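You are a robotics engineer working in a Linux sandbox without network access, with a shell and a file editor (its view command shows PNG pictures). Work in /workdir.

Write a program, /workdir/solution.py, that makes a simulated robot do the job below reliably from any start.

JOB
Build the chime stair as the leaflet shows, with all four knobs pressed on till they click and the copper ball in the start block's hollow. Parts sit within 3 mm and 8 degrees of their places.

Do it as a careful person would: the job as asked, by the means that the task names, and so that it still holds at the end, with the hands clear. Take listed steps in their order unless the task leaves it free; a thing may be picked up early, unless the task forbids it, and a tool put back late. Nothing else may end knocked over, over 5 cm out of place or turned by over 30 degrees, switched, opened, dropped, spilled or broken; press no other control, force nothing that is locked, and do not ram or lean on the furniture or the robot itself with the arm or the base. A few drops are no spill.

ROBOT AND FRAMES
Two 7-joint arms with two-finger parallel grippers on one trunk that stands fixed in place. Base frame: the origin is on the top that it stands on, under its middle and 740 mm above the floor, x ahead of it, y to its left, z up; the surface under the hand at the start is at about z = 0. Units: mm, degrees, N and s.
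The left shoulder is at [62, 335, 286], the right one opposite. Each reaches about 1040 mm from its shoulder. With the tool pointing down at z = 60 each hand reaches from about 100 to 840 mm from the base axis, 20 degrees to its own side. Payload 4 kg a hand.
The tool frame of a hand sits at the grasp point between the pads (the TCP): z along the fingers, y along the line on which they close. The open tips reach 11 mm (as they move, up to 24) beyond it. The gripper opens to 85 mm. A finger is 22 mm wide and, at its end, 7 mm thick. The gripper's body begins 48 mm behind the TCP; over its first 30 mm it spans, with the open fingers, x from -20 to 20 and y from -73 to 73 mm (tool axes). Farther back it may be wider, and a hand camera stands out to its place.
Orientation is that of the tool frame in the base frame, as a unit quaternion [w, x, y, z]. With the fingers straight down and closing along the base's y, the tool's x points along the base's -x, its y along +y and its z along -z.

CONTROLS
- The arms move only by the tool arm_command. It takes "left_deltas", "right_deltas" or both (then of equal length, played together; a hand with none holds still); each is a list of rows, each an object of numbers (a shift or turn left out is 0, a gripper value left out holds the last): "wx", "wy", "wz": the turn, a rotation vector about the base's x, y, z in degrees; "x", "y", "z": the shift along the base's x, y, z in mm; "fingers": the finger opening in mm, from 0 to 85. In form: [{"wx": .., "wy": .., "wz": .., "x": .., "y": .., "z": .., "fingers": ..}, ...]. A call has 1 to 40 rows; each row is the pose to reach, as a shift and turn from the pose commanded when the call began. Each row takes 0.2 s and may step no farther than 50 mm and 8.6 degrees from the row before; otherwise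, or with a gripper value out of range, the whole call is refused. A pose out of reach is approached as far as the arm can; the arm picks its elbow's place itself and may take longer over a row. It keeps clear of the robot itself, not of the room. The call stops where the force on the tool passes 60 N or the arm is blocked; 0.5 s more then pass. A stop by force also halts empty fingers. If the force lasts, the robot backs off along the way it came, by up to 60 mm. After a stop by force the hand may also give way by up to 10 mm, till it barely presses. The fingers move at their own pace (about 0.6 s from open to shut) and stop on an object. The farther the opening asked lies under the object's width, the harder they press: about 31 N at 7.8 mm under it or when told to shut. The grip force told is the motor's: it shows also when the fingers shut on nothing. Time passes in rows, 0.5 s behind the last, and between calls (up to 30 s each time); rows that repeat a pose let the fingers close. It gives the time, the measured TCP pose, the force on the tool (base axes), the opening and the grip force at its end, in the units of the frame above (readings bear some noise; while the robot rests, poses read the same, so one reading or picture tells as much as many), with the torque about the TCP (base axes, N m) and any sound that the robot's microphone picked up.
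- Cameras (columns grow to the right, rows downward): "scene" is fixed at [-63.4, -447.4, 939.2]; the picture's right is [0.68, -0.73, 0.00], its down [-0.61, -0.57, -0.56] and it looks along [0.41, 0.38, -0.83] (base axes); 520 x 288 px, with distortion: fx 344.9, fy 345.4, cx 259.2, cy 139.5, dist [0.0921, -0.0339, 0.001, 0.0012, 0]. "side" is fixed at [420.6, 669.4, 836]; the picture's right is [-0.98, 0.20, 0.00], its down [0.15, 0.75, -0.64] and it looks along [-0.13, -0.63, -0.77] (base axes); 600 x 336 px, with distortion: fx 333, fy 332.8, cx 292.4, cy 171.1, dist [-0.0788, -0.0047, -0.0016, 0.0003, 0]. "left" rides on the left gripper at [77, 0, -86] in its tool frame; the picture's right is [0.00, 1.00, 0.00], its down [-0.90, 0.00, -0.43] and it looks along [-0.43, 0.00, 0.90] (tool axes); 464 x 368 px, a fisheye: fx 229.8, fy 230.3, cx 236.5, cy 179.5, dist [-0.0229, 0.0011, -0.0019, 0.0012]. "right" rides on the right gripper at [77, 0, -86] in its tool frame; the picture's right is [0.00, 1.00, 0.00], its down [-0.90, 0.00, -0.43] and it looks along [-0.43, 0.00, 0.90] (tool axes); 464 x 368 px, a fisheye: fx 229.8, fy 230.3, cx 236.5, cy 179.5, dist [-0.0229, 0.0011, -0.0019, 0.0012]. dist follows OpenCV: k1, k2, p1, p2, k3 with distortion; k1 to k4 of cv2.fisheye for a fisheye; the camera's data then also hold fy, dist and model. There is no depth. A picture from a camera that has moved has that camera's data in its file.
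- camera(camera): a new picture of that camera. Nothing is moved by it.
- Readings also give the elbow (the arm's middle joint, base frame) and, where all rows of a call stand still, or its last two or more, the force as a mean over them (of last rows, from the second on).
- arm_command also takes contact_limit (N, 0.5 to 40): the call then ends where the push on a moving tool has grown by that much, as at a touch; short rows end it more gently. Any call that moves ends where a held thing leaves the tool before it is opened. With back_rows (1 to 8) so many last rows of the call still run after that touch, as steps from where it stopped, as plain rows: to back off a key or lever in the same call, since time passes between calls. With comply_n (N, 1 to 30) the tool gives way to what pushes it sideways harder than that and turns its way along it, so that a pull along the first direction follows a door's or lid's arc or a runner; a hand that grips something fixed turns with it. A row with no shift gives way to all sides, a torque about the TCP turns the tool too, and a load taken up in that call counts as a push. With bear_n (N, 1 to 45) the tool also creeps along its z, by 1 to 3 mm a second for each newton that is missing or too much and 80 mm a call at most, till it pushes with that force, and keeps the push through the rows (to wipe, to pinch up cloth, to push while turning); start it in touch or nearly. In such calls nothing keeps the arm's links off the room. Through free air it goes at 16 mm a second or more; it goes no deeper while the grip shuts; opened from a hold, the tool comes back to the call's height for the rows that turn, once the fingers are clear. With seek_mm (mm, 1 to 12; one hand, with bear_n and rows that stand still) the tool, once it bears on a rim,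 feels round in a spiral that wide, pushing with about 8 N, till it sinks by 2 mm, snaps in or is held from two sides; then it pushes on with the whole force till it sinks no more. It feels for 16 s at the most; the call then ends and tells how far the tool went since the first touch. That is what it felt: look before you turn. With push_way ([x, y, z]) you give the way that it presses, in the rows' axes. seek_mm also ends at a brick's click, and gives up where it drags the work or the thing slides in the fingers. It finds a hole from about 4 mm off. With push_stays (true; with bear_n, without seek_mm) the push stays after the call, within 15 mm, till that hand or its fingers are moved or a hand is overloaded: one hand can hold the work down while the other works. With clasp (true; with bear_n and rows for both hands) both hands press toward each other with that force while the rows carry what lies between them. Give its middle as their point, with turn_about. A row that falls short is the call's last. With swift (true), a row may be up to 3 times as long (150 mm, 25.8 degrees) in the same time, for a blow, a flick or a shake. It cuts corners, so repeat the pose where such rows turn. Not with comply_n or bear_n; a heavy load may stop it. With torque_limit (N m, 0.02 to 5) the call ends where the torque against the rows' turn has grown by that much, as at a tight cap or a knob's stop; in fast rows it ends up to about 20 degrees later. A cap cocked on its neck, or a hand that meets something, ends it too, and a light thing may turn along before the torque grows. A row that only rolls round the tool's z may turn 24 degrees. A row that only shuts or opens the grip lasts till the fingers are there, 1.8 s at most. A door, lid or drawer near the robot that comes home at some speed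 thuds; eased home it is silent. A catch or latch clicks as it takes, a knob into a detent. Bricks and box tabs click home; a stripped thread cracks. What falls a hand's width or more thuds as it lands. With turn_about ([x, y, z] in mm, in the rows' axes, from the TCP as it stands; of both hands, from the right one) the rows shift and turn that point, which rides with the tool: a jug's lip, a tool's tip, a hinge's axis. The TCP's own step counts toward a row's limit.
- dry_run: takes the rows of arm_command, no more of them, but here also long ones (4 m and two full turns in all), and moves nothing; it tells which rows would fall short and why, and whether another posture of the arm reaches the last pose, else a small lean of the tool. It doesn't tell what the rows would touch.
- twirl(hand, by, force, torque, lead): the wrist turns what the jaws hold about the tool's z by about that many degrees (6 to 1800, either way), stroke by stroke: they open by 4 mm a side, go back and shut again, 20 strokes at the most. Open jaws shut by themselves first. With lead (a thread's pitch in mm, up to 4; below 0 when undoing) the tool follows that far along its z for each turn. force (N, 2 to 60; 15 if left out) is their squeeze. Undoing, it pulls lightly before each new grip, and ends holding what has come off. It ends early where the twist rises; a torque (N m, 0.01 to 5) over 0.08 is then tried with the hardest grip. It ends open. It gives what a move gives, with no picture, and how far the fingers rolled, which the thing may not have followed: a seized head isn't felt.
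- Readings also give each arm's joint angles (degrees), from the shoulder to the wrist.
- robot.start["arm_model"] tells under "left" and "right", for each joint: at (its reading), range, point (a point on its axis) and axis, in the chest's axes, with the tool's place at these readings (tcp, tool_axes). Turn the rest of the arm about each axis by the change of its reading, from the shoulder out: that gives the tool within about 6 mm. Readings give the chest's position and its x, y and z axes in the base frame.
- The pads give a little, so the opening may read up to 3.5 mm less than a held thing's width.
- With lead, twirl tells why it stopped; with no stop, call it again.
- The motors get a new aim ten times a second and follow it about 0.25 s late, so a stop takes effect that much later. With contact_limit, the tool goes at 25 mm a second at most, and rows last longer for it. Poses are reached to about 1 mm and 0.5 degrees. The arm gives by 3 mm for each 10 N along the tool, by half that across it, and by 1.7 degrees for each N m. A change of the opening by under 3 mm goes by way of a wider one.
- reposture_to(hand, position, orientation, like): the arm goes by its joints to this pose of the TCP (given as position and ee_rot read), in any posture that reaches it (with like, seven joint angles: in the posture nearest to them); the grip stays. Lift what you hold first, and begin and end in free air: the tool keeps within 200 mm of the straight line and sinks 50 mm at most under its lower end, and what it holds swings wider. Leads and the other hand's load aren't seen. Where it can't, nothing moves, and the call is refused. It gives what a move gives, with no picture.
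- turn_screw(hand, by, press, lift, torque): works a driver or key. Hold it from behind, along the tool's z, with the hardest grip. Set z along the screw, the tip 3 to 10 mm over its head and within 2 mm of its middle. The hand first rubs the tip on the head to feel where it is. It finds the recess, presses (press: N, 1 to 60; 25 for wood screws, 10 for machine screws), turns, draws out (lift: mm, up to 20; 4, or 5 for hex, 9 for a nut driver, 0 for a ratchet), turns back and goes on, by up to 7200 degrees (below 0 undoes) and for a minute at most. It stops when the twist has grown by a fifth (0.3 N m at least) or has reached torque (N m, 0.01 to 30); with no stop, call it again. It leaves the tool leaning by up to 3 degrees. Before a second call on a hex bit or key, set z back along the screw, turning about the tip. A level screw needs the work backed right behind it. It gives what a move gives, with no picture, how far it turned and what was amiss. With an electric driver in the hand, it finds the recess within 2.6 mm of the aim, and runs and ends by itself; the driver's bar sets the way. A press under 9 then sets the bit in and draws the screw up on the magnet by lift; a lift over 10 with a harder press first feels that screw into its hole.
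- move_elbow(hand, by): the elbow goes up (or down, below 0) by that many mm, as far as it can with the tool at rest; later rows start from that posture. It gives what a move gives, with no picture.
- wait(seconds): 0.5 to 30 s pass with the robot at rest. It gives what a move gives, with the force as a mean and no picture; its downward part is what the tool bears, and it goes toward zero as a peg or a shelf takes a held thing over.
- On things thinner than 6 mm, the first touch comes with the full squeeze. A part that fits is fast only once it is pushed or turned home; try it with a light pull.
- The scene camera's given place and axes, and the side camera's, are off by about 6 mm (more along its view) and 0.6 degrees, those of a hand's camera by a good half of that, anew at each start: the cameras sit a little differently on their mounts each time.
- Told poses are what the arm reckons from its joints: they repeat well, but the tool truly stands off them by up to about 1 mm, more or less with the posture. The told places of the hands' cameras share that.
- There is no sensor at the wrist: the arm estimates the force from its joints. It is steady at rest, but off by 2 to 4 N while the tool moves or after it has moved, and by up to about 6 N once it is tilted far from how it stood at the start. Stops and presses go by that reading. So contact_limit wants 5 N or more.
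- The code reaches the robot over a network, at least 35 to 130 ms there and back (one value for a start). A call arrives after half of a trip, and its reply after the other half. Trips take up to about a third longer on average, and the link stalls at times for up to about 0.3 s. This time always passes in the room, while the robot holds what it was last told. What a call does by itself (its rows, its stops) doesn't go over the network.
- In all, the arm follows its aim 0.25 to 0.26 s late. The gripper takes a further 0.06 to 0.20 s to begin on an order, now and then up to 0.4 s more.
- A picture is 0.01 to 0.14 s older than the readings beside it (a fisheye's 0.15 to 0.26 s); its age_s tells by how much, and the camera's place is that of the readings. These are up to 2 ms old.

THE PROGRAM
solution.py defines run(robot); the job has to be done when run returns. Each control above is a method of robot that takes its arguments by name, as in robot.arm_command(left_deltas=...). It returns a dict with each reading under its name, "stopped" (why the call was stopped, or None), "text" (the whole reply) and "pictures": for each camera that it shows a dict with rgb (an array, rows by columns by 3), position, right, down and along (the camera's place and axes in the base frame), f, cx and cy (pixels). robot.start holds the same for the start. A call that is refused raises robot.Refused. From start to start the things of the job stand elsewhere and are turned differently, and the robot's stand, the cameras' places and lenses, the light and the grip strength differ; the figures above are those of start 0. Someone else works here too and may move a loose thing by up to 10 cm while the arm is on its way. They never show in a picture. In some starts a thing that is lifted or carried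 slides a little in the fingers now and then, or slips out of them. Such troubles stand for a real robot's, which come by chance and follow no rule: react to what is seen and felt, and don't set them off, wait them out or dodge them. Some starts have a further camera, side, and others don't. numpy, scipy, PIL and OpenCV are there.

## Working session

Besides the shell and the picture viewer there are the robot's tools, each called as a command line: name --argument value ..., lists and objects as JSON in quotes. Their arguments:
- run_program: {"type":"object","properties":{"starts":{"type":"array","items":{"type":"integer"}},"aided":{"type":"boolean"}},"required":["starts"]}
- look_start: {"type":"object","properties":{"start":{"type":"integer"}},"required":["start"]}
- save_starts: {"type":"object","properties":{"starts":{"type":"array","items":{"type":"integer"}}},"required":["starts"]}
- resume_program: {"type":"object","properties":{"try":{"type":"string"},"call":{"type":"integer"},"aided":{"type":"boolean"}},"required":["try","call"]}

Start 0 reads:
time_s: 0.0
left_position: [541.1, 51.6, 316.0]
left_ee_rot: [0.0, -0.001, 1.0, 0.0]
left_contact_force: [0.0, 0.0, 0.0]
left_moment: [0.0, 0.0, 0.0]
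left_finger_gap: 85.2
left_gripper_force: 0.1
left_joint angles: [21.0, 36.5, -19.8, 55.3, 11.6, 89.8, 142.8]
left_elbow: [294.0, 247.0, 625.1]
right_position: [445.3, -311.8, 283.8]
right_ee_rot: [0.001, -0.001, 1.0, 0.0]
right_contact_force: [0.0, 0.0, 0.0]
right_moment: [0.0, 0.0, 0.0]
right_finger_gap: 85.2
right_gripper_force: 0.1
right_joint angles: [-48.7, 40.4, -90.6, 95.6, 40.6, 86.1, 134.6]
right_elbow: [228.1, -538.8, 610.0]
chest position: [-0.1, -0.2, 285.9]
chest axes: [[1.0, 0.0004, 0.0], [-0.0004, 1.0, 0.0], [0.0, 0.0, 1.0]]
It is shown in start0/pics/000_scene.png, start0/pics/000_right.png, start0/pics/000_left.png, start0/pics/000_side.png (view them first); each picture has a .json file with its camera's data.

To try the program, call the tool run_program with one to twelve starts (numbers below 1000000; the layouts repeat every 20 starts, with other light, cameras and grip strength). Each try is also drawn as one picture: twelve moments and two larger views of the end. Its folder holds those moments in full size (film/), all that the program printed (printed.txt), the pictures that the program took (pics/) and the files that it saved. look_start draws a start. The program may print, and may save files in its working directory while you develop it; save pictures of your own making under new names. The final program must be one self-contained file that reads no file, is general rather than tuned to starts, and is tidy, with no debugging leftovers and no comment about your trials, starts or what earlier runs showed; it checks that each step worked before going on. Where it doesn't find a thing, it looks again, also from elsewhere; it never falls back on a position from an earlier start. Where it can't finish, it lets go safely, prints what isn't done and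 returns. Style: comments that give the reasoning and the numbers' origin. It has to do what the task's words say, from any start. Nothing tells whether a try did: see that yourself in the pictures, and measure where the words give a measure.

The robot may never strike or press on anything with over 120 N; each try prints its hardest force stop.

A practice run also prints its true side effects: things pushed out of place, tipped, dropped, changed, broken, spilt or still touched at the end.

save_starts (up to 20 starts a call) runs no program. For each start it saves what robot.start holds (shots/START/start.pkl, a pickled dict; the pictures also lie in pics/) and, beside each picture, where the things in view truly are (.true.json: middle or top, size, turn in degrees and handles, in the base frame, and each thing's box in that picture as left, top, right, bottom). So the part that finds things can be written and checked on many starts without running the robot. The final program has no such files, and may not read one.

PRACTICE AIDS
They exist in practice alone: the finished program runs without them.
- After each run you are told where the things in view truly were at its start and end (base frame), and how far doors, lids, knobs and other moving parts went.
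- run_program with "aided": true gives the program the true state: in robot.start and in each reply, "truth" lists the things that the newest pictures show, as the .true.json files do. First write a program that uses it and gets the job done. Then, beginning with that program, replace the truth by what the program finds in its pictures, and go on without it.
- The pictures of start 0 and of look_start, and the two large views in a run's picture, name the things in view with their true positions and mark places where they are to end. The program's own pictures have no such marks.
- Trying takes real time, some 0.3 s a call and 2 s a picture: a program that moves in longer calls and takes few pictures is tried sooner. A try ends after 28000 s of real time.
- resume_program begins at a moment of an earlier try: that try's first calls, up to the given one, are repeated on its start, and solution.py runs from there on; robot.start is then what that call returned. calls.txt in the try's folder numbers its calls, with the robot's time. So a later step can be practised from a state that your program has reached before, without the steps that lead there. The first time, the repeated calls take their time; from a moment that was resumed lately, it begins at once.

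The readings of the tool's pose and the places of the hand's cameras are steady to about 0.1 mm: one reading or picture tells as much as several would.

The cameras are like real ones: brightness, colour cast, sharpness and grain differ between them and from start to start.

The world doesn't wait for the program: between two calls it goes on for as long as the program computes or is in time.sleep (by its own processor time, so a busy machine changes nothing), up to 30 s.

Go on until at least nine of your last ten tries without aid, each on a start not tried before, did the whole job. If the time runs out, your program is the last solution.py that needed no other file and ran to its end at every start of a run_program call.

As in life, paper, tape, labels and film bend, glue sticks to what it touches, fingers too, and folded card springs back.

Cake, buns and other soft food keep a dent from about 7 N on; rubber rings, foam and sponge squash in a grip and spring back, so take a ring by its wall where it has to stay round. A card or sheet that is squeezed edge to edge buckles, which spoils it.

```bash
cd /workdir; ls -laR . | head -50; for f in start0/pics/*.json; do echo $f; cat $f; echo; done; nproc; free -g; python3 -c "import numpy, scipy, cv2, sys; print(numpy.__version__, scipy.__version__, cv2.__version__, sys.version)"
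```

```text
.:
total 16
drwxr-xr-x  4 agent agent 4096 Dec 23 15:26 .
drwxr-xr-x 22 root  root  4096 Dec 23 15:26 ..
drwxr-xr-x  2 agent agent 4096 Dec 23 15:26 pics
drwxr-xr-x  3 agent agent 4096 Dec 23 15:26 start0

./pics:
total 8
drwxr-xr-x 2 agent agent 4096 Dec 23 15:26 .
drwxr-xr-x 4 agent agent 4096 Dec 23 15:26 ..

./start0:
total 12
drwxr-xr-x 3 agent agent 4096 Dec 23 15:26 .
drwxr-xr-x 4 agent agent 4096 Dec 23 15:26 ..
drwxr-xr-x 2 agent agent 4096 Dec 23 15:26 pics

./start0/pics:
total 1140
drwxr-xr-x 2 agent agent   4096 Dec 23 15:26 .
drwxr-xr-x 3 agent agent   4096 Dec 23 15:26 ..
-rw-r--r-- 1 agent agent    267 Jan  1  1970 000_left.json
-rw-r--r-- 1 agent agent 280051 Jan  1  1970 000_left.png
-rw-r--r-- 1 agent agent    270 Jan  1  1970 000_right.json
-rw-r--r-- 1 agent agent 270328 Jan  1  1970 000_right.png
-rw-r--r-- 1 agent agent    273 Jan  1  1970 000_scene.json
-rw-r--r-- 1 agent agent 257685 Jan  1  1970 000_scene.png
-rw-r--r-- 1 agent agent    274 Jan  1  1970 000_side.json
-rw-r--r-- 1 agent agent 330451 Jan  1  1970 000_side.png
start0/pics/000_left.json
{"position": [464.2, 50.3, 401.4], "right": [-0.0017, 1.0, 0.0003], "down": [0.9022, 0.0015, 0.4313], "along": [0.4313, 0.001, -0.9022], "f": 229.8, "cx": 236.5, "cy": 179.5, "fy": 230.3, "dist": [-0.0229, 0.0011, -0.0019, 0.0012], "model": "fisheye", "age_s": 0.183}
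start0/pics/000_right.json
{"position": [368.6, -312.2, 369.2], "right": [-0.0019, 1.0, 0.0011], "down": [0.9018, 0.0012, 0.4322], "along": [0.4322, 0.0018, -0.9018], "f": 229.8, "cx": 236.5, "cy": 179.5, "fy": 230.3, "dist": [-0.0229, 0.0011, -0.0019, 0.0012], "model": "fisheye", "age_s": 0.153}
start0/pics/000_scene.json
{"position": [-63.4, -447.4, 939.2], "right": [0.6841, -0.7293, 0.0], "down": [-0.6064, -0.5688, -0.5557], "along": [0.4053, 0.3802, -0.8314], "f": 344.9, "cx": 259.2, "cy": 139.5, "fy": 345.4, "dist": [0.0921, -0.0339, 0.001, 0.0012, 0], "model": "radial", "age_s": 0.036}
start0/pics/000_side.json
{"position": [420.6, 669.4, 836.0], "right": [-0.9808, 0.195, 0.0], "down": [0.1496, 0.7524, -0.6415], "along": [-0.1251, -0.6292, -0.7671], "f": 333.0, "cx": 292.4, "cy": 171.1, "fy": 332.8, "dist": [-0.0788, -0.0047, -0.0016, 0.0003, 0], "model": "radial", "age_s": 0.044}
2
               total        used        free      shared  buff/cache   available
Mem:               3           0           3           0           0           3
Swap:              0           0           0
2.3.5 1.16.1 4.12.0 3.13.15 (main, Aug  5 2026, 12:25:43) [GCC 15.3.0]
```

View /workdir/start0/pics/000_scene.png

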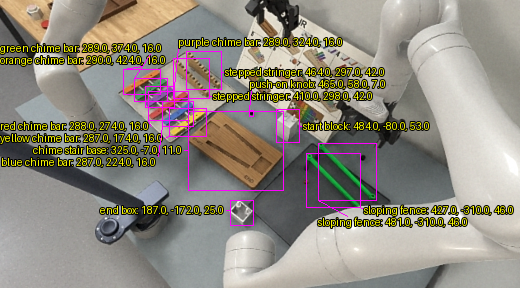

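View /workdir/start0/pics/000_right.png

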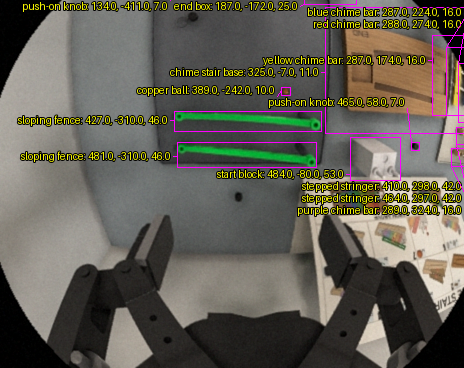

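View /workdir/start0/pics/000_left.png

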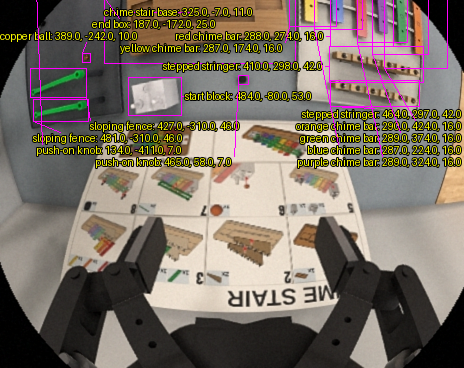

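View /workdir/start0/pics/000_side.png

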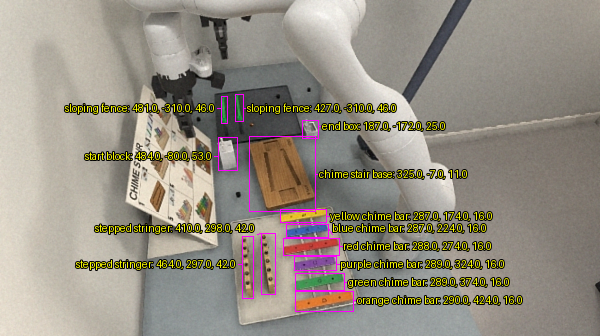

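save_starts --starts '[0,1,2,3,4,5,6,7,8,9,10,11,12,13,14,15,16,17,18,19]'

```text
shots/0: start.pkl, pics/000_scene.true.json, pics/000_right.true.json, pics/000_left.true.json, pics/000_side.true.json
shots/1: start.pkl, pics/000_scene.true.json, pics/000_right.true.json, pics/000_left.true.json, pics/000_side.true.json
shots/2: start.pkl, pics/000_scene.true.json, pics/000_right.true.json, pics/000_left.true.json, pics/000_side.true.json
shots/3: start.pkl, pics/000_scene.true.json, pics/000_right.true.json, pics/000_left.true.json, pics/000_side.true.json
shots/4: start.pkl, pics/000_scene.true.json, pics/000_right.true.json, pics/000_left.true.json, pics/000_side.true.json
shots/5: start.pkl, pics/000_scene.true.json, pics/000_right.true.json, pics/000_left.true.json, pics/000_side.true.json
shots/6: start.pkl, pics/000_scene.true.json, pics/000_right.true.json, pics/000_left.true.json, pics/000_side.true.json
shots/7: start.pkl, pics/000_scene.true.json, pics/000_right.true.json, pics/000_left.true.json, pics/000_side.true.json
shots/8: start.pkl, pics/000_scene.true.json, pics/000_right.true.json, pics/000_left.true.json, pics/000_side.true.json
shots/9: start.pkl, pics/000_scene.true.json, pics/000_right.true.json, pics/000_left.true.json, pics/000_side.true.json
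shots/10: start.pkl, pics/000_scene.true.json, pics/000_right.true.json, pics/000_left.true.json, pics/000_side.true.json
shots/11: start.pkl, pics/000_scene.true.json, pics/000_right.true.json, pics/000_left.true.json, pics/000_side.true.json
shots/12: start.pkl, pics/000_scene.true.json, pics/000_right.true.json, pics/000_left.true.json, pics/000_side.true.json
shots/13: start.pkl, pics/000_scene.true.json, pics/000_right.true.json, pics/000_left.true.json, pics/000_side.true.json
shots/14: start.pkl, pics/000_scene.true.json, pics/000_right.true.json, pics/000_left.true.json, pics/000_side.true.json
shots/15: start.pkl, pics/000_scene.true.json, pics/000_right.true.json, pics/000_left.true.json, pics/000_side.true.json
shots/16: start.pkl, pics/000_scene.true.json, pics/000_right.true.json, pics/000_left.true.json, pics/000_side.true.json
shots/17: start.pkl, pics/000_scene.true.json, pics/000_right.true.json, pics/000_left.true.json, pics/000_side.true.json
shots/18: start.pkl, pics/000_scene.true.json, pics/000_right.true.json, pics/000_left.true.json, pics/000_side.true.json
shots/19: start.pkl, pics/000_scene.true.json, pics/000_right.true.json, pics/000_left.true.json, pics/000_side.true.json
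```

```bash
cd /workdir; ls; ls shots shots/0 shots/0/pics; cat shots/0/pics/*scene.true.json
```

```text
pics
shots
start0
shots:
0
1
10
11
12
13
14
15
16
17
18
19
2
3
4
5
6
7
8
9

shots/0:
pics
start.pkl

shots/0/pics:
000_left.json
000_left.png
000_left.true.json
000_right.json
000_right.png
000_right.true.json
000_scene.json
000_scene.png
000_scene.true.json
000_side.json
000_side.png
000_side.true.json
{"time_s": 0.0, "things": [{"name": "chime stair base", "centre": [325.0, -7.0, 11.0], "size": [270.0, 150.0, 22.0], "yaw": -85.0, "tilt": 0, "foot_top_z": [0.0, 22.0], "box": [188, 111, 283, 190]}, {"name": "stepped stringer", "centre": [410.0, 298.0, 42.0], "size": [162.0, 12.0, 76.0], "yaw": -91.0, "tilt": 0, "foot_top_z": [4.0, 80.0], "box": [173, 58, 209, 98]}, {"name": "stepped stringer", "centre": [464.0, 297.0, 42.0], "size": [162.0, 12.0, 76.0], "yaw": -91.0, "tilt": 0, "foot_top_z": [4.0, 80.0], "box": [186, 51, 221, 89]}, {"name": "start block", "centre": [484.0, -80.0, 53.0], "size": [44.0, 50.0, 106.0], "yaw": 5.0, "tilt": 0, "foot_top_z": [0.0, 107.0], "box": [276, 109, 299, 142]}, {"name": "end box", "centre": [187.0, -172.0, 25.0], "size": [42.0, 50.0, 50.0], "yaw": -176.0, "tilt": 0, "foot_top_z": [0.0, 50.0], "box": [230, 200, 253, 225]}, {"name": "red chime bar", "centre": [288.0, 274.0, 16.0], "size": [22.0, 150.0, 5.0], "yaw": -91.0, "tilt": 0, "foot_top_z": [13.0, 18.0], "box": [148, 91, 188, 120]}, {"name": "orange chime bar", "centre": [290.0, 424.0, 16.0], "size": [22.0, 142.0, 5.0], "yaw": -91.0, "tilt": 0, "foot_top_z": [13.0, 18.0], "box": [123, 69, 160, 94]}, {"name": "yellow chime bar", "centre": [287.0, 174.0, 16.0], "size": [22.0, 134.0, 5.0], "yaw": -91.0, "tilt": 0, "foot_top_z": [13.0, 18.0], "box": [169, 108, 206, 136]}, {"name":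 "green chime bar", "centre": [289.0, 374.0, 16.0], "size": [22.0, 122.0, 5.0], "yaw": -91.0, "tilt": 0, "foot_top_z": [13.0, 18.0], "box": [134, 78, 167, 101]}, {"name": "blue chime bar", "centre": [287.0, 224.0, 16.0], "size": [22.0, 116.0, 5.0], "yaw": -91.0, "tilt": 0, "foot_top_z": [13.0, 18.0], "box": [162, 101, 193, 126]}, {"name": "purple chime bar", "centre": [289.0, 324.0, 16.0], "size": [22.0, 106.0, 5.0], "yaw": -91.0, "tilt": 0, "foot_top_z": [13.0, 18.0], "box": [145, 86, 174, 107]}, {"name": "copper ball", "centre": [389.0, -242.0, 10.0], "size": [13.0, 13.0, 13.0], "yaw": 158.0, "tilt": 0, "foot_top_z": [4.0, 17.0]}, {"name": "sloping fence", "centre": [427.0, -310.0, 46.0], "size": [211.0, 15.0, 71.0], "yaw": -90.0, "tilt": 0, "foot_top_z": [10.0, 81.0], "box": [306, 153, 360, 207]}, {"name": "sloping fence", "centre": [481.0, -310.0, 46.0], "size": [211.0, 15.0, 71.0], "yaw": -90.0, "tilt": 0, "foot_top_z": [10.0, 81.0], "box": [318, 143, 376, 200]}, {"name": "push-on knob", "centre": [134.0, -411.0, 7.0], "size": [15.0, 15.0, 13.0], "yaw": -176.0, "tilt": 0, "foot_top_z": [0.0, 13.0]}, {"name": "push-on knob", "centre": [465.0, 58.0, 7.0], "size": [15.0, 15.0, 13.0], "yaw": -57.0, "tilt": 0, "foot_top_z": [0.0, 13.0], "box": [249, 110, 253, 116]}]}
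```

```bash
cd /workdir; cat > tools_show.py <<'E'
import json,glob,sys
for s in range(20):
    seen={}
    for f in sorted(glob.glob(f'shots/{s}/pics/*.true.json')):
        d=json.load(open(f))
        for t in d['things']:
            seen[(t['name'],tuple(t['centre']))]=t
    print('---',s,[f.split('_')[-1][:-10] for f in sorted(glob.glob(f'shots/{s}/pics/*.true.json'))])
    for k,t in sorted(seen.items()):
        print('  ',t['name'],t['centre'],t['size'],t['yaw'],t['tilt'],t['foot_top_z'],{k:v for k,v in t.items() if k not in ('name','centre','size','yaw','tilt','foot_top_z','box')} or '')
E
python3 tools_show.py | head -150; python3 -c "
import pickle
d=pickle.load(open('shots/0/start.pkl','rb'))
for k,v in d.items():
    if k=='pictures': print(k,{a:list(b.keys()) for a,b in v.items()})
    else: print(k,v)
"
```

```text
--- 0 ['left', 'right', 'scene', 'side']
   blue chime bar [287.0, 224.0, 16.0] [22.0, 116.0, 5.0] -91.0 0 [13.0, 18.0] 
   chime stair base [325.0, -7.0, 11.0] [270.0, 150.0, 22.0] -85.0 0 [0.0, 22.0] 
   copper ball [389.0, -242.0, 10.0] [13.0, 13.0, 13.0] 158.0 0 [4.0, 17.0] 
   end box [187.0, -172.0, 25.0] [42.0, 50.0, 50.0] -176.0 0 [0.0, 50.0] 
   green chime bar [289.0, 374.0, 16.0] [22.0, 122.0, 5.0] -91.0 0 [13.0, 18.0] 
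   orange chime bar [290.0, 424.0, 16.0] [22.0, 142.0, 5.0] -91.0 0 [13.0, 18.0] 
   purple chime bar [289.0, 324.0, 16.0] [22.0, 106.0, 5.0] -91.0 0 [13.0, 18.0] 
   push-on knob [134.0, -411.0, 7.0] [15.0, 15.0, 13.0] -176.0 0 [0.0, 13.0] 
   push-on knob [465.0, 58.0, 7.0] [15.0, 15.0, 13.0] -57.0 0 [0.0, 13.0] 
   red chime bar [288.0, 274.0, 16.0] [22.0, 150.0, 5.0] -91.0 0 [13.0, 18.0] 
   sloping fence [427.0, -310.0, 46.0] [211.0, 15.0, 71.0] -90.0 0 [10.0, 81.0] 
   sloping fence [481.0, -310.0, 46.0] [211.0, 15.0, 71.0] -90.0 0 [10.0, 81.0] 
   start block [484.0, -80.0, 53.0] [44.0, 50.0, 106.0] 5.0 0 [0.0, 107.0] 
   stepped stringer [410.0, 298.0, 42.0] [162.0, 12.0, 76.0] -91.0 0 [4.0, 80.0] 
   stepped stringer [464.0, 297.0, 42.0] [162.0, 12.0, 76.0] -91.0 0 [4.0, 80.0] 
   yellow chime bar [287.0, 174.0, 16.0] [22.0, 134.0, 5.0] -91.0 0 [13.0, 18.0] 
--- 1 ['left', 'right', 'scene', 'side']
   blue chime bar [287.0, 244.0, 16.0] [22.0, 116.0, 5.0] -92.0 0 [13.0, 18.0] 
   chime stair base [326.0, -7.0, 11.0] [270.0, 150.0, 22.0] -91.0 0 [0.0, 22.0] 
   copper ball [339.0, -190.0, 10.0] [13.0, 13.0, 13.0] -85.0 0 [4.0, 17.0] 
   end box [163.0, -326.0, 25.0] [42.0, 50.0, 50.0] 138.0 0 [0.0, 50.0] 
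   green chime bar [291.0, 393.0, 16.0] [22.0, 122.0, 5.0] -92.0 0 [13.0, 18.0] 
   orange chime bar [292.0, 443.0, 16.0] [22.0, 142.0, 5.0] -92.0 0 [13.0, 18.0] 
   purple chime bar [290.0, 343.0, 16.0] [22.0, 106.0, 5.0] -92.0 0 [13.0, 18.0] 
   push-on knob [430.0, -10.0, 7.0] [15.0, 15.0, 13.0] 165.0 0 [0.0, 13.0] 
   push-on knob [523.0, -274.0, 7.0] [15.0, 15.0, 13.0] 166.0 0 [0.0, 13.0] 
   red chime bar [288.0, 294.0, 16.0] [22.0, 150.0, 5.0] -92.0 0 [13.0, 18.0] 
   sloping fence [427.0, -310.0, 46.0] [211.0, 15.0, 71.0] -90.0 0 [10.0, 81.0] 
   sloping fence [481.0, -310.0, 46.0] [211.0, 15.0, 71.0] -90.0 0 [10.0, 81.0] 
   start block [332.0, -405.0, 57.0] [44.0, 50.0, 106.0] 12.0 0 [4.0, 111.0] 
   stepped stringer [411.0, 315.0, 42.0] [162.0, 12.0, 76.0] -92.0 0 [4.0, 80.0] 
   stepped stringer [465.0, 314.0, 42.0] [162.0, 12.0, 76.0] -92.0 0 [4.0, 80.0] 
   yellow chime bar [286.0, 194.0, 16.0] [22.0, 134.0, 5.0] -92.0 0 [13.0, 18.0] 
--- 2 ['left', 'right', 'scene', 'side']
   blue chime bar [290.0, 203.0, 16.0] [22.0, 116.0, 5.0] -88.0 0 [13.0, 18.0] 
   chime stair base [241.0, 13.0, 11.0] [270.0, 150.0, 22.0] -179.0 0 [0.0, 22.0] 
   copper ball [353.0, -399.0, 10.0] [13.0, 13.0, 13.0] 82.0 0 [4.0, 17.0] 
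   end box [179.0, -347.0, 25.0] [42.0, 50.0, 50.0] 71.0 0 [0.0, 50.0] 
   green chime bar [284.0, 352.0, 16.0] [22.0, 122.0, 5.0] -88.0 0 [13.0, 18.0] 
   orange chime bar [282.0, 402.0, 16.0] [22.0, 142.0, 5.0] -88.0 0 [13.0, 18.0] 
   purple chime bar [286.0, 302.0, 16.0] [22.0, 106.0, 5.0] -88.0 0 [13.0, 18.0] 
   push-on knob [226.0, -257.0, 11.0] [15.0, 15.0, 13.0] -13.0 0 [4.0, 17.0] 
   push-on knob [302.0, -362.0, 11.0] [15.0, 15.0, 13.0] -130.0 0 [4.0, 17.0] 
   red chime bar [288.0, 253.0, 16.0] [22.0, 150.0, 5.0] -88.0 0 [13.0, 18.0] 
   sloping fence [427.0, -310.0, 46.0] [211.0, 15.0, 71.0] -90.0 0 [10.0, 81.0] 
   sloping fence [481.0, -310.0, 46.0] [211.0, 15.0, 71.0] -90.0 0 [10.0, 81.0] 
   start block [330.0, -304.0, 57.0] [44.0, 50.0, 106.0] 87.0 0 [4.0, 111.0] 
   stepped stringer [409.0, 282.0, 42.0] [162.0, 12.0, 76.0] -88.0 0 [4.0, 80.0] 
   stepped stringer [463.0, 285.0, 42.0] [162.0, 12.0, 76.0] -88.0 0 [4.0, 80.0] 
   yellow chime bar [292.0, 153.0, 16.0] [22.0, 134.0, 5.0] -88.0 0 [13.0, 18.0] 
--- 3 ['left', 'right', 'scene', 'side']
   blue chime bar [286.0, 224.0, 16.0] [22.0, 116.0, 5.0] -85.0 0 [13.0, 18.0] 
   chime stair base [238.0, 30.0, 11.0] [270.0, 150.0, 22.0] 178.0 0 [0.0, 22.0] 
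   copper ball [340.0, -378.0, 10.0] [13.0, 13.0, 13.0] -80.0 0 [4.0, 17.0] 
   end box [274.0, -496.0, 25.0] [42.0, 50.0, 50.0] -130.0 0 [0.0, 50.0] 
   green chime bar [273.0, 374.0, 16.0] [22.0, 122.0, 5.0] -85.0 0 [13.0, 18.0] 
   orange chime bar [269.0, 424.0, 16.0] [22.0, 142.0, 5.0] -85.0 0 [13.0, 18.0] 
   purple chime bar [278.0, 324.0, 16.0] [22.0, 106.0, 5.0] -85.0 0 [13.0, 18.0] 
   push-on knob [175.0, -360.0, 7.0] [15.0, 15.0, 13.0] 82.0 0 [0.0, 13.0] 
   push-on knob [421.0, 82.0, 7.0] [15.0, 15.0, 13.0] -6.0 0 [0.0, 13.0] 
   red chime bar [282.0, 274.0, 16.0] [22.0, 150.0, 5.0] -85.0 0 [13.0, 18.0] 
   sloping fence [427.0, -310.0, 46.0] [211.0, 15.0, 71.0] -90.0 0 [10.0, 81.0] 
   sloping fence [481.0, -310.0, 46.0] [211.0, 15.0, 71.0] -90.0 0 [10.0, 81.0] 
   start block [460.0, -18.0, 53.0] [44.0, 50.0, 106.0] -97.0 0 [0.0, 107.0] 
   stepped stringer [401.0, 309.0, 42.0] [162.0, 12.0, 76.0] -85.0 0 [4.0, 80.0] 
   stepped stringer [455.0, 314.0, 42.0] [162.0, 12.0, 76.0] -85.0 0 [4.0, 80.0] 
   yellow chime bar [290.0, 174.0, 16.0] [22.0, 134.0, 5.0] -85.0 0 [13.0, 18.0] 
--- 4 ['left', 'right', 'scene', 'side']
   blue chime bar [291.0, 148.0, 16.0] [22.0, 116.0, 5.0] -83.0 0 [13.0, 18.0] 
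   chime stair base [320.0, -105.0, 11.0] [270.0, 150.0, 22.0] -90.0 0 [0.0, 22.0] 
   copper ball [307.0, -246.0, 6.0] [13.0, 13.0, 13.0] 14.0 87 [-1.0, 14.0] 
   end box [193.0, -209.0, 25.0] [42.0, 50.0, 50.0] 3.0 0 [0.0, 50.0] 
   green chime bar [273.0, 297.0, 16.0] [22.0, 122.0, 5.0] -83.0 0 [13.0, 18.0] 
   orange chime bar [267.0, 347.0, 16.0] [22.0, 142.0, 5.0] -83.0 0 [13.0, 18.0] 
   purple chime bar [279.0, 247.0, 16.0] [22.0, 106.0, 5.0] -83.0 0 [13.0, 18.0] 
   push-on knob [322.0, -433.0, 11.0] [15.0, 15.0, 13.0] 40.0 0 [4.0, 17.0] 
   push-on knob [629.0, -420.0, 7.0] [15.0, 15.0, 13.0] 97.0 0 [0.0, 13.0] 
   red chime bar [285.0, 198.0, 16.0] [22.0, 150.0, 5.0] -83.0 0 [13.0, 18.0] 
   sloping fence [427.0, -410.0, 46.0] [211.0, 15.0, 71.0] -90.0 0 [10.0, 81.0] 
   sloping fence [481.0, -410.0, 46.0] [211.0, 15.0, 71.0] -90.0 0 [10.0, 81.0] 
   start block [251.0, -461.0, 57.0] [44.0, 50.0, 106.0] 59.0 0 [4.0, 111.0] 
   stepped stringer [403.0, 237.0, 42.0] [162.0, 12.0, 76.0] -83.0 0 [4.0, 80.0] 
   stepped stringer [456.0, 244.0, 42.0] [162.0, 12.0, 76.0] -83.0 0 [4.0, 80.0] 
   yellow chime bar [297.0, 99.0, 16.0] [22.0, 134.0, 5.0] -83.0 0 [13.0, 18.0] 
--- 5 ['left', 'right', 'scene', 'side']
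   blue chime bar [237.0, 189.0, 16.0] [22.0, 116.0, 5.0] -89.0 0 [13.0, 18.0] 
   chime stair base [270.0, -55.0, 11.0] [270.0, 150.0, 22.0] -90.0 0 [0.0, 22.0] 
   copper ball [136.0, -165.0, 6.0] [13.0, 13.0, 13.0] 179.0 0 [0.0, 13.0] 
   end box [411.0, -13.0, 25.0] [42.0, 50.0, 50.0] 147.0 0 [0.0, 50.0] 
   green chime bar [235.0, 339.0, 16.0] [22.0, 122.0, 5.0] -89.0 0 [13.0, 18.0] 
   orange chime bar [234.0, 389.0, 16.0] [22.0, 142.0, 5.0] -89.0 0 [13.0, 18.0] 
   purple chime bar [235.0, 289.0, 16.0] [22.0, 106.0, 5.0] -89.0 0 [13.0, 18.0] 
   push-on knob [160.0, -58.0, 7.0] [15.0, 15.0, 13.0] 29.0 0 [0.0, 13.0] 
   push-on knob [321.0, -542.0, 7.0] [15.0, 15.0, 13.0] 172.0 0 [0.0, 13.0] 
   red chime bar [236.0, 239.0, 16.0] [22.0, 150.0, 5.0] -89.0 0 [13.0, 18.0] 
   sloping fence [377.0, -360.0, 46.0] [211.0, 15.0, 71.0] -90.0 0 [10.0, 81.0] 
   sloping fence [431.0, -360.0, 46.0] [211.0, 15.0, 71.0] -90.0 0 [10.0, 81.0] 
   start block [611.0, -319.0, 53.0] [44.0, 50.0, 106.0] 160.0 0 [0.0, 107.0] 
   stepped stringer [358.0, 266.0, 42.0] [162.0, 12.0, 76.0] -89.0 0 [4.0, 80.0] 
   stepped stringer [412.0, 267.0, 42.0] [162.0, 12.0, 76.0] -89.0 0 [4.0, 80.0] 
   yellow chime bar [238.0, 139.0, 16.0] [22.0, 134.0, 5.0] -89.0 0 [13.0, 18.0] 
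--- 6 ['left', 'right', 'scene', 'side']
   blue chime bar [243.0, 204.0, 16.0] [22.0, 116.0, 5.0] -88.0 0 [13.0, 18.0] 
   chime stair base [349.0, -55.0, 11.0] [270.0, 150.0, 22.0] -86.0 0 [0.0, 22.0] 
   copper ball [195.0, -349.0, 10.0] [13.0, 13.0, 13.0] -84.0 0 [4.0, 17.0] 
   end box [536.0, -329.0, 25.0] [42.0, 50.0, 50.0] -62.0 0 [0.0, 50.0] 
   green chime bar [239.0, 354.0, 16.0] [22.0, 122.0, 5.0] -88.0 0 [13.0, 18.0] 
   orange chime bar [237.0, 404.0, 16.0] [22.0, 142.0, 5.0] -88.0 0 [13.0, 18.0] 
   purple chime bar [240.0, 304.0, 16.0] [22.0, 106.0, 5.0] -88.0 0 [13.0, 18.0] 
   push-on knob [226.0, -494.0, 11.0] [15.0, 15.0, 13.0] -22.0 0 [4.0, 17.0] 
   push-on knob [342.0, -295.0, 11.0] [15.0, 15.0, 13.0] 16.0 0 [4.0, 17.0] 
   red chime bar [241.0, 254.0, 16.0] [22.0, 150.0, 5.0] -88.0 0 [13.0, 18.0] 
   sloping fence [377.0, -360.0, 46.0] [211.0, 15.0, 71.0] -90.0 0 [10.0, 81.0] 
   sloping fence [431.0, -360.0, 46.0] [211.0, 15.0, 71.0] -90.0 0 [10.0, 81.0] 
   start block [142.0, 42.0, 53.0] [44.0, 50.0, 106.0] -109.0 0 [0.0, 107.0] 
   stepped stringer [363.0, 282.0, 42.0] [162.0, 12.0, 76.0] -88.0 0 [4.0, 80.0] 
   stepped stringer [417.0, 283.0, 42.0] [162.0, 12.0, 76.0] -88.0 0 [4.0, 80.0] 
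   yellow chime bar [244.0, 154.0, 16.0] [22.0, 134.0, 5.0] -88.0 0 [13.0, 18.0] 
--- 7 ['left', 'right', 'scene', 'side']
   blue chime bar [305.0, 175.0, 16.0] [22.0, 116.0, 5.0] -90.0 0 [13.0, 18.0] 
   chime stair base [345.0, -26.0, 11.0] [270.0, 150.0, 22.0] 177.0 0 [0.0, 22.0] 
   copper ball [150.0, -513.0, 6.0] [13.0, 13.0, 13.0] -153.0 0 [0.0, 13.0] 
   end box [163.0, -324.0, 25.0] [42.0, 50.0, 50.0] -67.0 0 [0.0, 50.0] 
   green chime bar [305.0, 325.0, 16.0] [22.0, 122.0, 5.0] -90.0 0 [13.0, 18.0] 
   orange chime bar [305.0, 375.0, 16.0] [22.0, 142.0, 5.0] -90.0 0 [13.0, 18.0] 
   purple chime bar [305.0, 275.0, 16.0] [22.0, 106.0, 5.0] -90.0 0 [13.0, 18.0] 
   push-on knob [326.0, -409.0, 11.0] [15.0, 15.0, 13.0] 93.0 0 [4.0, 17.0] 
   push-on knob [453.0, -166.0, 7.0] [15.0, 15.0, 13.0] 84.0 0 [0.0, 13.0] 
   red chime bar [305.0, 225.0, 16.0] [22.0, 150.0, 5.0] -90.0 0 [13.0, 18.0] 
   sloping fence [427.0, -360.0, 46.0] [211.0, 15.0, 71.0] -90.0 0 [10.0, 81.0] 
   sloping fence [481.0, -360.0, 46.0] [211.0, 15.0, 71.0] -90.0 0 [10.0, 81.0] 
   start block [393.0, -163.0, 53.0] [44.0, 50.0, 106.0] 162.0 0 [0.0, 107.0] 
   stepped stringer [427.0, 250.0, 42.0] [162.0, 12.0, 76.0] -90.0 0 [4.0, 80.0] 
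   stepped stringer [481.0, 250.0, 42.0] [162.0, 12.0, 76.0] -90.0 0 [4.0, 80.0] 
   yellow chime bar [305.0, 125.0, 16.0] [22.0, 134.0, 5.0] -90.0 0 [13.0, 18.0] 
--- 8 ['left', 'right', 'scene', 'side']
   blue chime bar [243.0, 288.0, 16.0] [22.0, 116.0, 5.0] -86.0 0 [13.0, 18.0] 
   chime stair base [219.0, 93.0, 11.0] [270.0, 150.0, 22.0] -4.0 0 [0.0, 22.0] 
   copper ball [112.0, -187.0, 6.0] [13.0, 13.0, 13.0] 40.0 0 [0.0, 13.0] 
   end box [190.0, -261.0, 29.0] [42.0, 50.0, 50.0] -80.0 0 [4.0, 54.0] 
   green chime bar [232.0, 438.0, 16.0] [22.0, 122.0, 5.0] -86.0 0 [13.0, 18.0] 
   orange chime bar [228.0, 488.0, 16.0] [22.0, 142.0, 5.0] -86.0 0 [13.0, 18.0] 
   purple chime bar [236.0, 388.0, 16.0] [22.0, 106.0, 5.0] -86.0 0 [13.0, 18.0] 
   push-on knob [208.0, -360.0, 11.0] [15.0, 15.0, 13.0] -57.0 0 [4.0, 17.0] 
   push-on knob [395.0, -65.0, 7.0] [15.0, 15.0, 13.0] 144.0 0 [0.0, 13.0] 
   red chime bar [240.0, 338.0, 16.0] [22.0, 150.0, 5.0] -86.0 0 [13.0, 18.0] 
   sloping fence [365.0, -288.0, 46.0] [211.0, 15.0, 71.0] -89.0 0 [10.0, 81.0] 
   sloping fence [419.0, -287.0, 46.0] [211.0, 15.0, 71.0] -89.0 0 [10.0, 81.0] 
   start block [303.0, -255.0, 57.0] [44.0, 50.0, 106.0] 129.0 0 [4.0, 111.0] 
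stopped None
text time_s: 0.0
left_position: [541.1, 51.6, 316.0]
left_ee_rot: [0.0, -0.001, 1.0, 0.0]
left_contact_force: [0.0, 0.0, 0.0]
left_moment: [0.0, 0.0, 0.0]
left_finger_gap: 85.2
left_gripper_force: 0.1
left_joint angles: [21.0, 36.5, -19.8, 55.3, 11.6, 89.8, 142.8]
left_elbow: [294.0, 247.0, 625.1]
right_position: [445.3, -311.8, 283.8]
right_ee_rot: [0.001, -0.001, 1.0, 0.0]
right_contact_force: [0.0, 0.0, 0.0]
right_moment: [0.0, 0.0, 0.0]
right_finger_gap: 85.2
right_gripper_force: 0.1
right_joint angles: [-48.7, 40.4, -90.6, 95.6, 40.6, 86.1, 134.6]
right_elbow: [228.1, -538.8, 610.0]
chest position: [-0.1, -0.2, 285.9]
chest axes: [[1.0, 0.0004, 0.0], [-0.0004, 1.0, 0.0], [0.0, 0.0, 1.0]]
time_s 0.0
left_position [541.1, 51.6, 316.0]
left_ee_rot [0.0, -0.001, 1.0, 0.0]
left_contact_force [0.0, 0.0, 0.0]
left_moment [0.0, 0.0, 0.0]
left_finger_gap 85.2
left_gripper_force 0.1
left_joint angles [21.0, 36.5, -19.8, 55.3, 11.6, 89.8, 142.8]
left_elbow [294.0, 247.0, 625.1]
right_position [445.3, -311.8, 283.8]
right_ee_rot [0.001, -0.001, 1.0, 0.0]
right_contact_force [0.0, 0.0, 0.0]
right_moment [0.0, 0.0, 0.0]
right_finger_gap 85.2
right_gripper_force 0.1
right_joint angles [-48.7, 40.4, -90.6, 95.6, 40.6, 86.1, 134.6]
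right_elbow [228.1, -538.8, 610.0]
chest position [-0.1, -0.2, 285.9]
chest axes [[1.0, 0.0004, 0.0], [-0.0004, 1.0, 0.0], [0.0, 0.0, 1.0]]
pictures {'scene': ['position', 'right', 'down', 'along', 'f', 'cx', 'cy', 'fy', 'dist', 'model', 'age_s', 'rgb'], 'right': ['position', 'right', 'down', 'along', 'f', 'cx', 'cy', 'fy', 'dist', 'model', 'age_s', 'rgb'], 'left': ['position', 'right', 'down', 'along', 'f', 'cx', 'cy', 'fy', 'dist', 'model', 'age_s', 'rgb'], 'side': ['position', 'right', 'down', 'along', 'f', 'cx', 'cy', 'fy', 'dist', 'model', 'age_s', 'rgb']}
arm_model {'left': {'at': [20.96, 36.52, -19.82, 55.31, 11.64, 89.78, 142.82], 'range': [[-175.0, 175.0], [-126.0, 126.0], [-175.0, 175.0], [2.0, 145.0], [-175.0, 175.0], [-117.0, 117.0], [-175.0, 175.0]], 'point': [[60.0, 330.0, -128.3], [61.9, 335.0, 0.0], [181.1, 296.2, 169.1], [294.3, 246.4, 339.5], [456.6, 115.6, 340.1], [541.0, 51.5, 339.8], [541.0, 51.3, 172.3]], 'axis': [[0.0, 0.0, -1.0], [0.3577, 0.9338, 0.0], [0.5557, -0.2129, 0.8036], [0.591, 0.781, -0.2018], [0.7971, -0.6039, -0.0031], [0.6039, 0.7971, 0.0], [0.0006, -0.0004, -1.0]], 'slides': [False, False, False, False, False, False, False], 'tcp': [541.0, 51.2, 30.3], 'tool_axes': [[-1.0, -0.0006, -0.0006], [-0.0006, 1.0, -0.0004], [0.0006, -0.0004, -1.0]]}, 'right': {'at': [-48.67, 40.45, -90.6, 95.57, 40.61, 86.07, 134.62], 'range': [[-175.0, 175.0], [-126.0, 126.0], [-175.0, 175.0], [2.0, 145.0], [-175.0, 175.0], [-117.0, 117.0], [-175.0, 175.0]], 'point': [[60.0, -330.0, -128.3], [56.0, -333.5, 0.0], [141.3, -440.2, 160.1], [228.2, -539.1, 324.4], [370.9, -387.4, 314.5], [445.0, -312.1, 307.4], [445.2, -311.9, 140.0]], 'axis': [[0.0, 0.0, 1.0], [0.7509, 0.6604, 0.0], [-0.4284, 0.4872, -0.761], [-0.5105, 0.5645, 0.6487], [-0.7005, -0.7105, 0.0671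], [-0.7122, 0.702, -0.0011], [-0.0017, -0.0002, 1.0]], 'slides': [False, False, False, False, False, False, False], 'tcp': [445.4, -311.9, -2.1], 'tool_axes': [[-1.0, -0.0005, -0.0017], [-0.0005, 1.0, 0.0002], [0.0017, 0.0002, -1.0]]}}Traceback (most recent call last):
  File "/workdir/tools_show.py", line 10, in <module>
    print('  ',t['name'],t['centre'],t['size'],t['yaw'],t['tilt'],t['foot_top_z'],{k:v for k,v in t.items() if k not in ('name','centre','size','yaw','tilt','foot_top_z','box')} or '')
    ~~~~~^^^^^^^^^^^^^^^^^^^^^^^^^^^^^^^^^^^^^^^^^^^^^^^^^^^^^^^^^^^^^^^^^^^^^^^^^^^^^^^^^^^^^^^^^^^^^^^^^^^^^^^^^^^^^^^^^^^^^^^^^^^^^^^^^^^^^^^^^^^^^^^^^^^^^^^^^^^^^^^^^^^^^^^^^^^^^^^
BrokenPipeError: [Errno 32] Broken pipe
```

```bash
cd /workdir; python3 -c "
from PIL import Image
import os
for cam in ['scene','side']:
    ims=[Image.open(f'shots/{s}/pics/000_{cam}.png') for s in range(20) if os.path.exists(f'shots/{s}/pics/000_{cam}.png')]
    print([i.size for i in ims])
    W,H=max(i.size[0] for i in ims),max(i.size[1] for i in ims)
    for part in range(0,len(ims),12):
        sub=ims[part:part+12]
        M=Image.new('RGB',(W*3,H*((len(sub)+2)//3)))
        for i,im in enumerate(sub): M.paste(im,((i%3)*W,(i//3)*H))
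        M.save(f'pics/m_{cam}{part}.png')
"
```

```text
[(520, 288), (520, 288), (520, 288), (520, 288), (520, 288), (520, 288), (520, 288), (520, 288), (520, 288), (520, 288), (520, 288), (520, 288), (520, 288), (520, 288), (520, 288), (520, 288), (520, 288), (520, 288), (520, 288), (520, 288)]
[(600, 336), (600, 336), (600, 336), (600, 336), (600, 336), (600, 336), (600, 336), (600, 336), (600, 336), (600, 336), (600, 336), (600, 336), (600, 336), (600, 336), (600, 336), (600, 336), (600, 336), (600, 336), (600, 336), (600, 336)]
```

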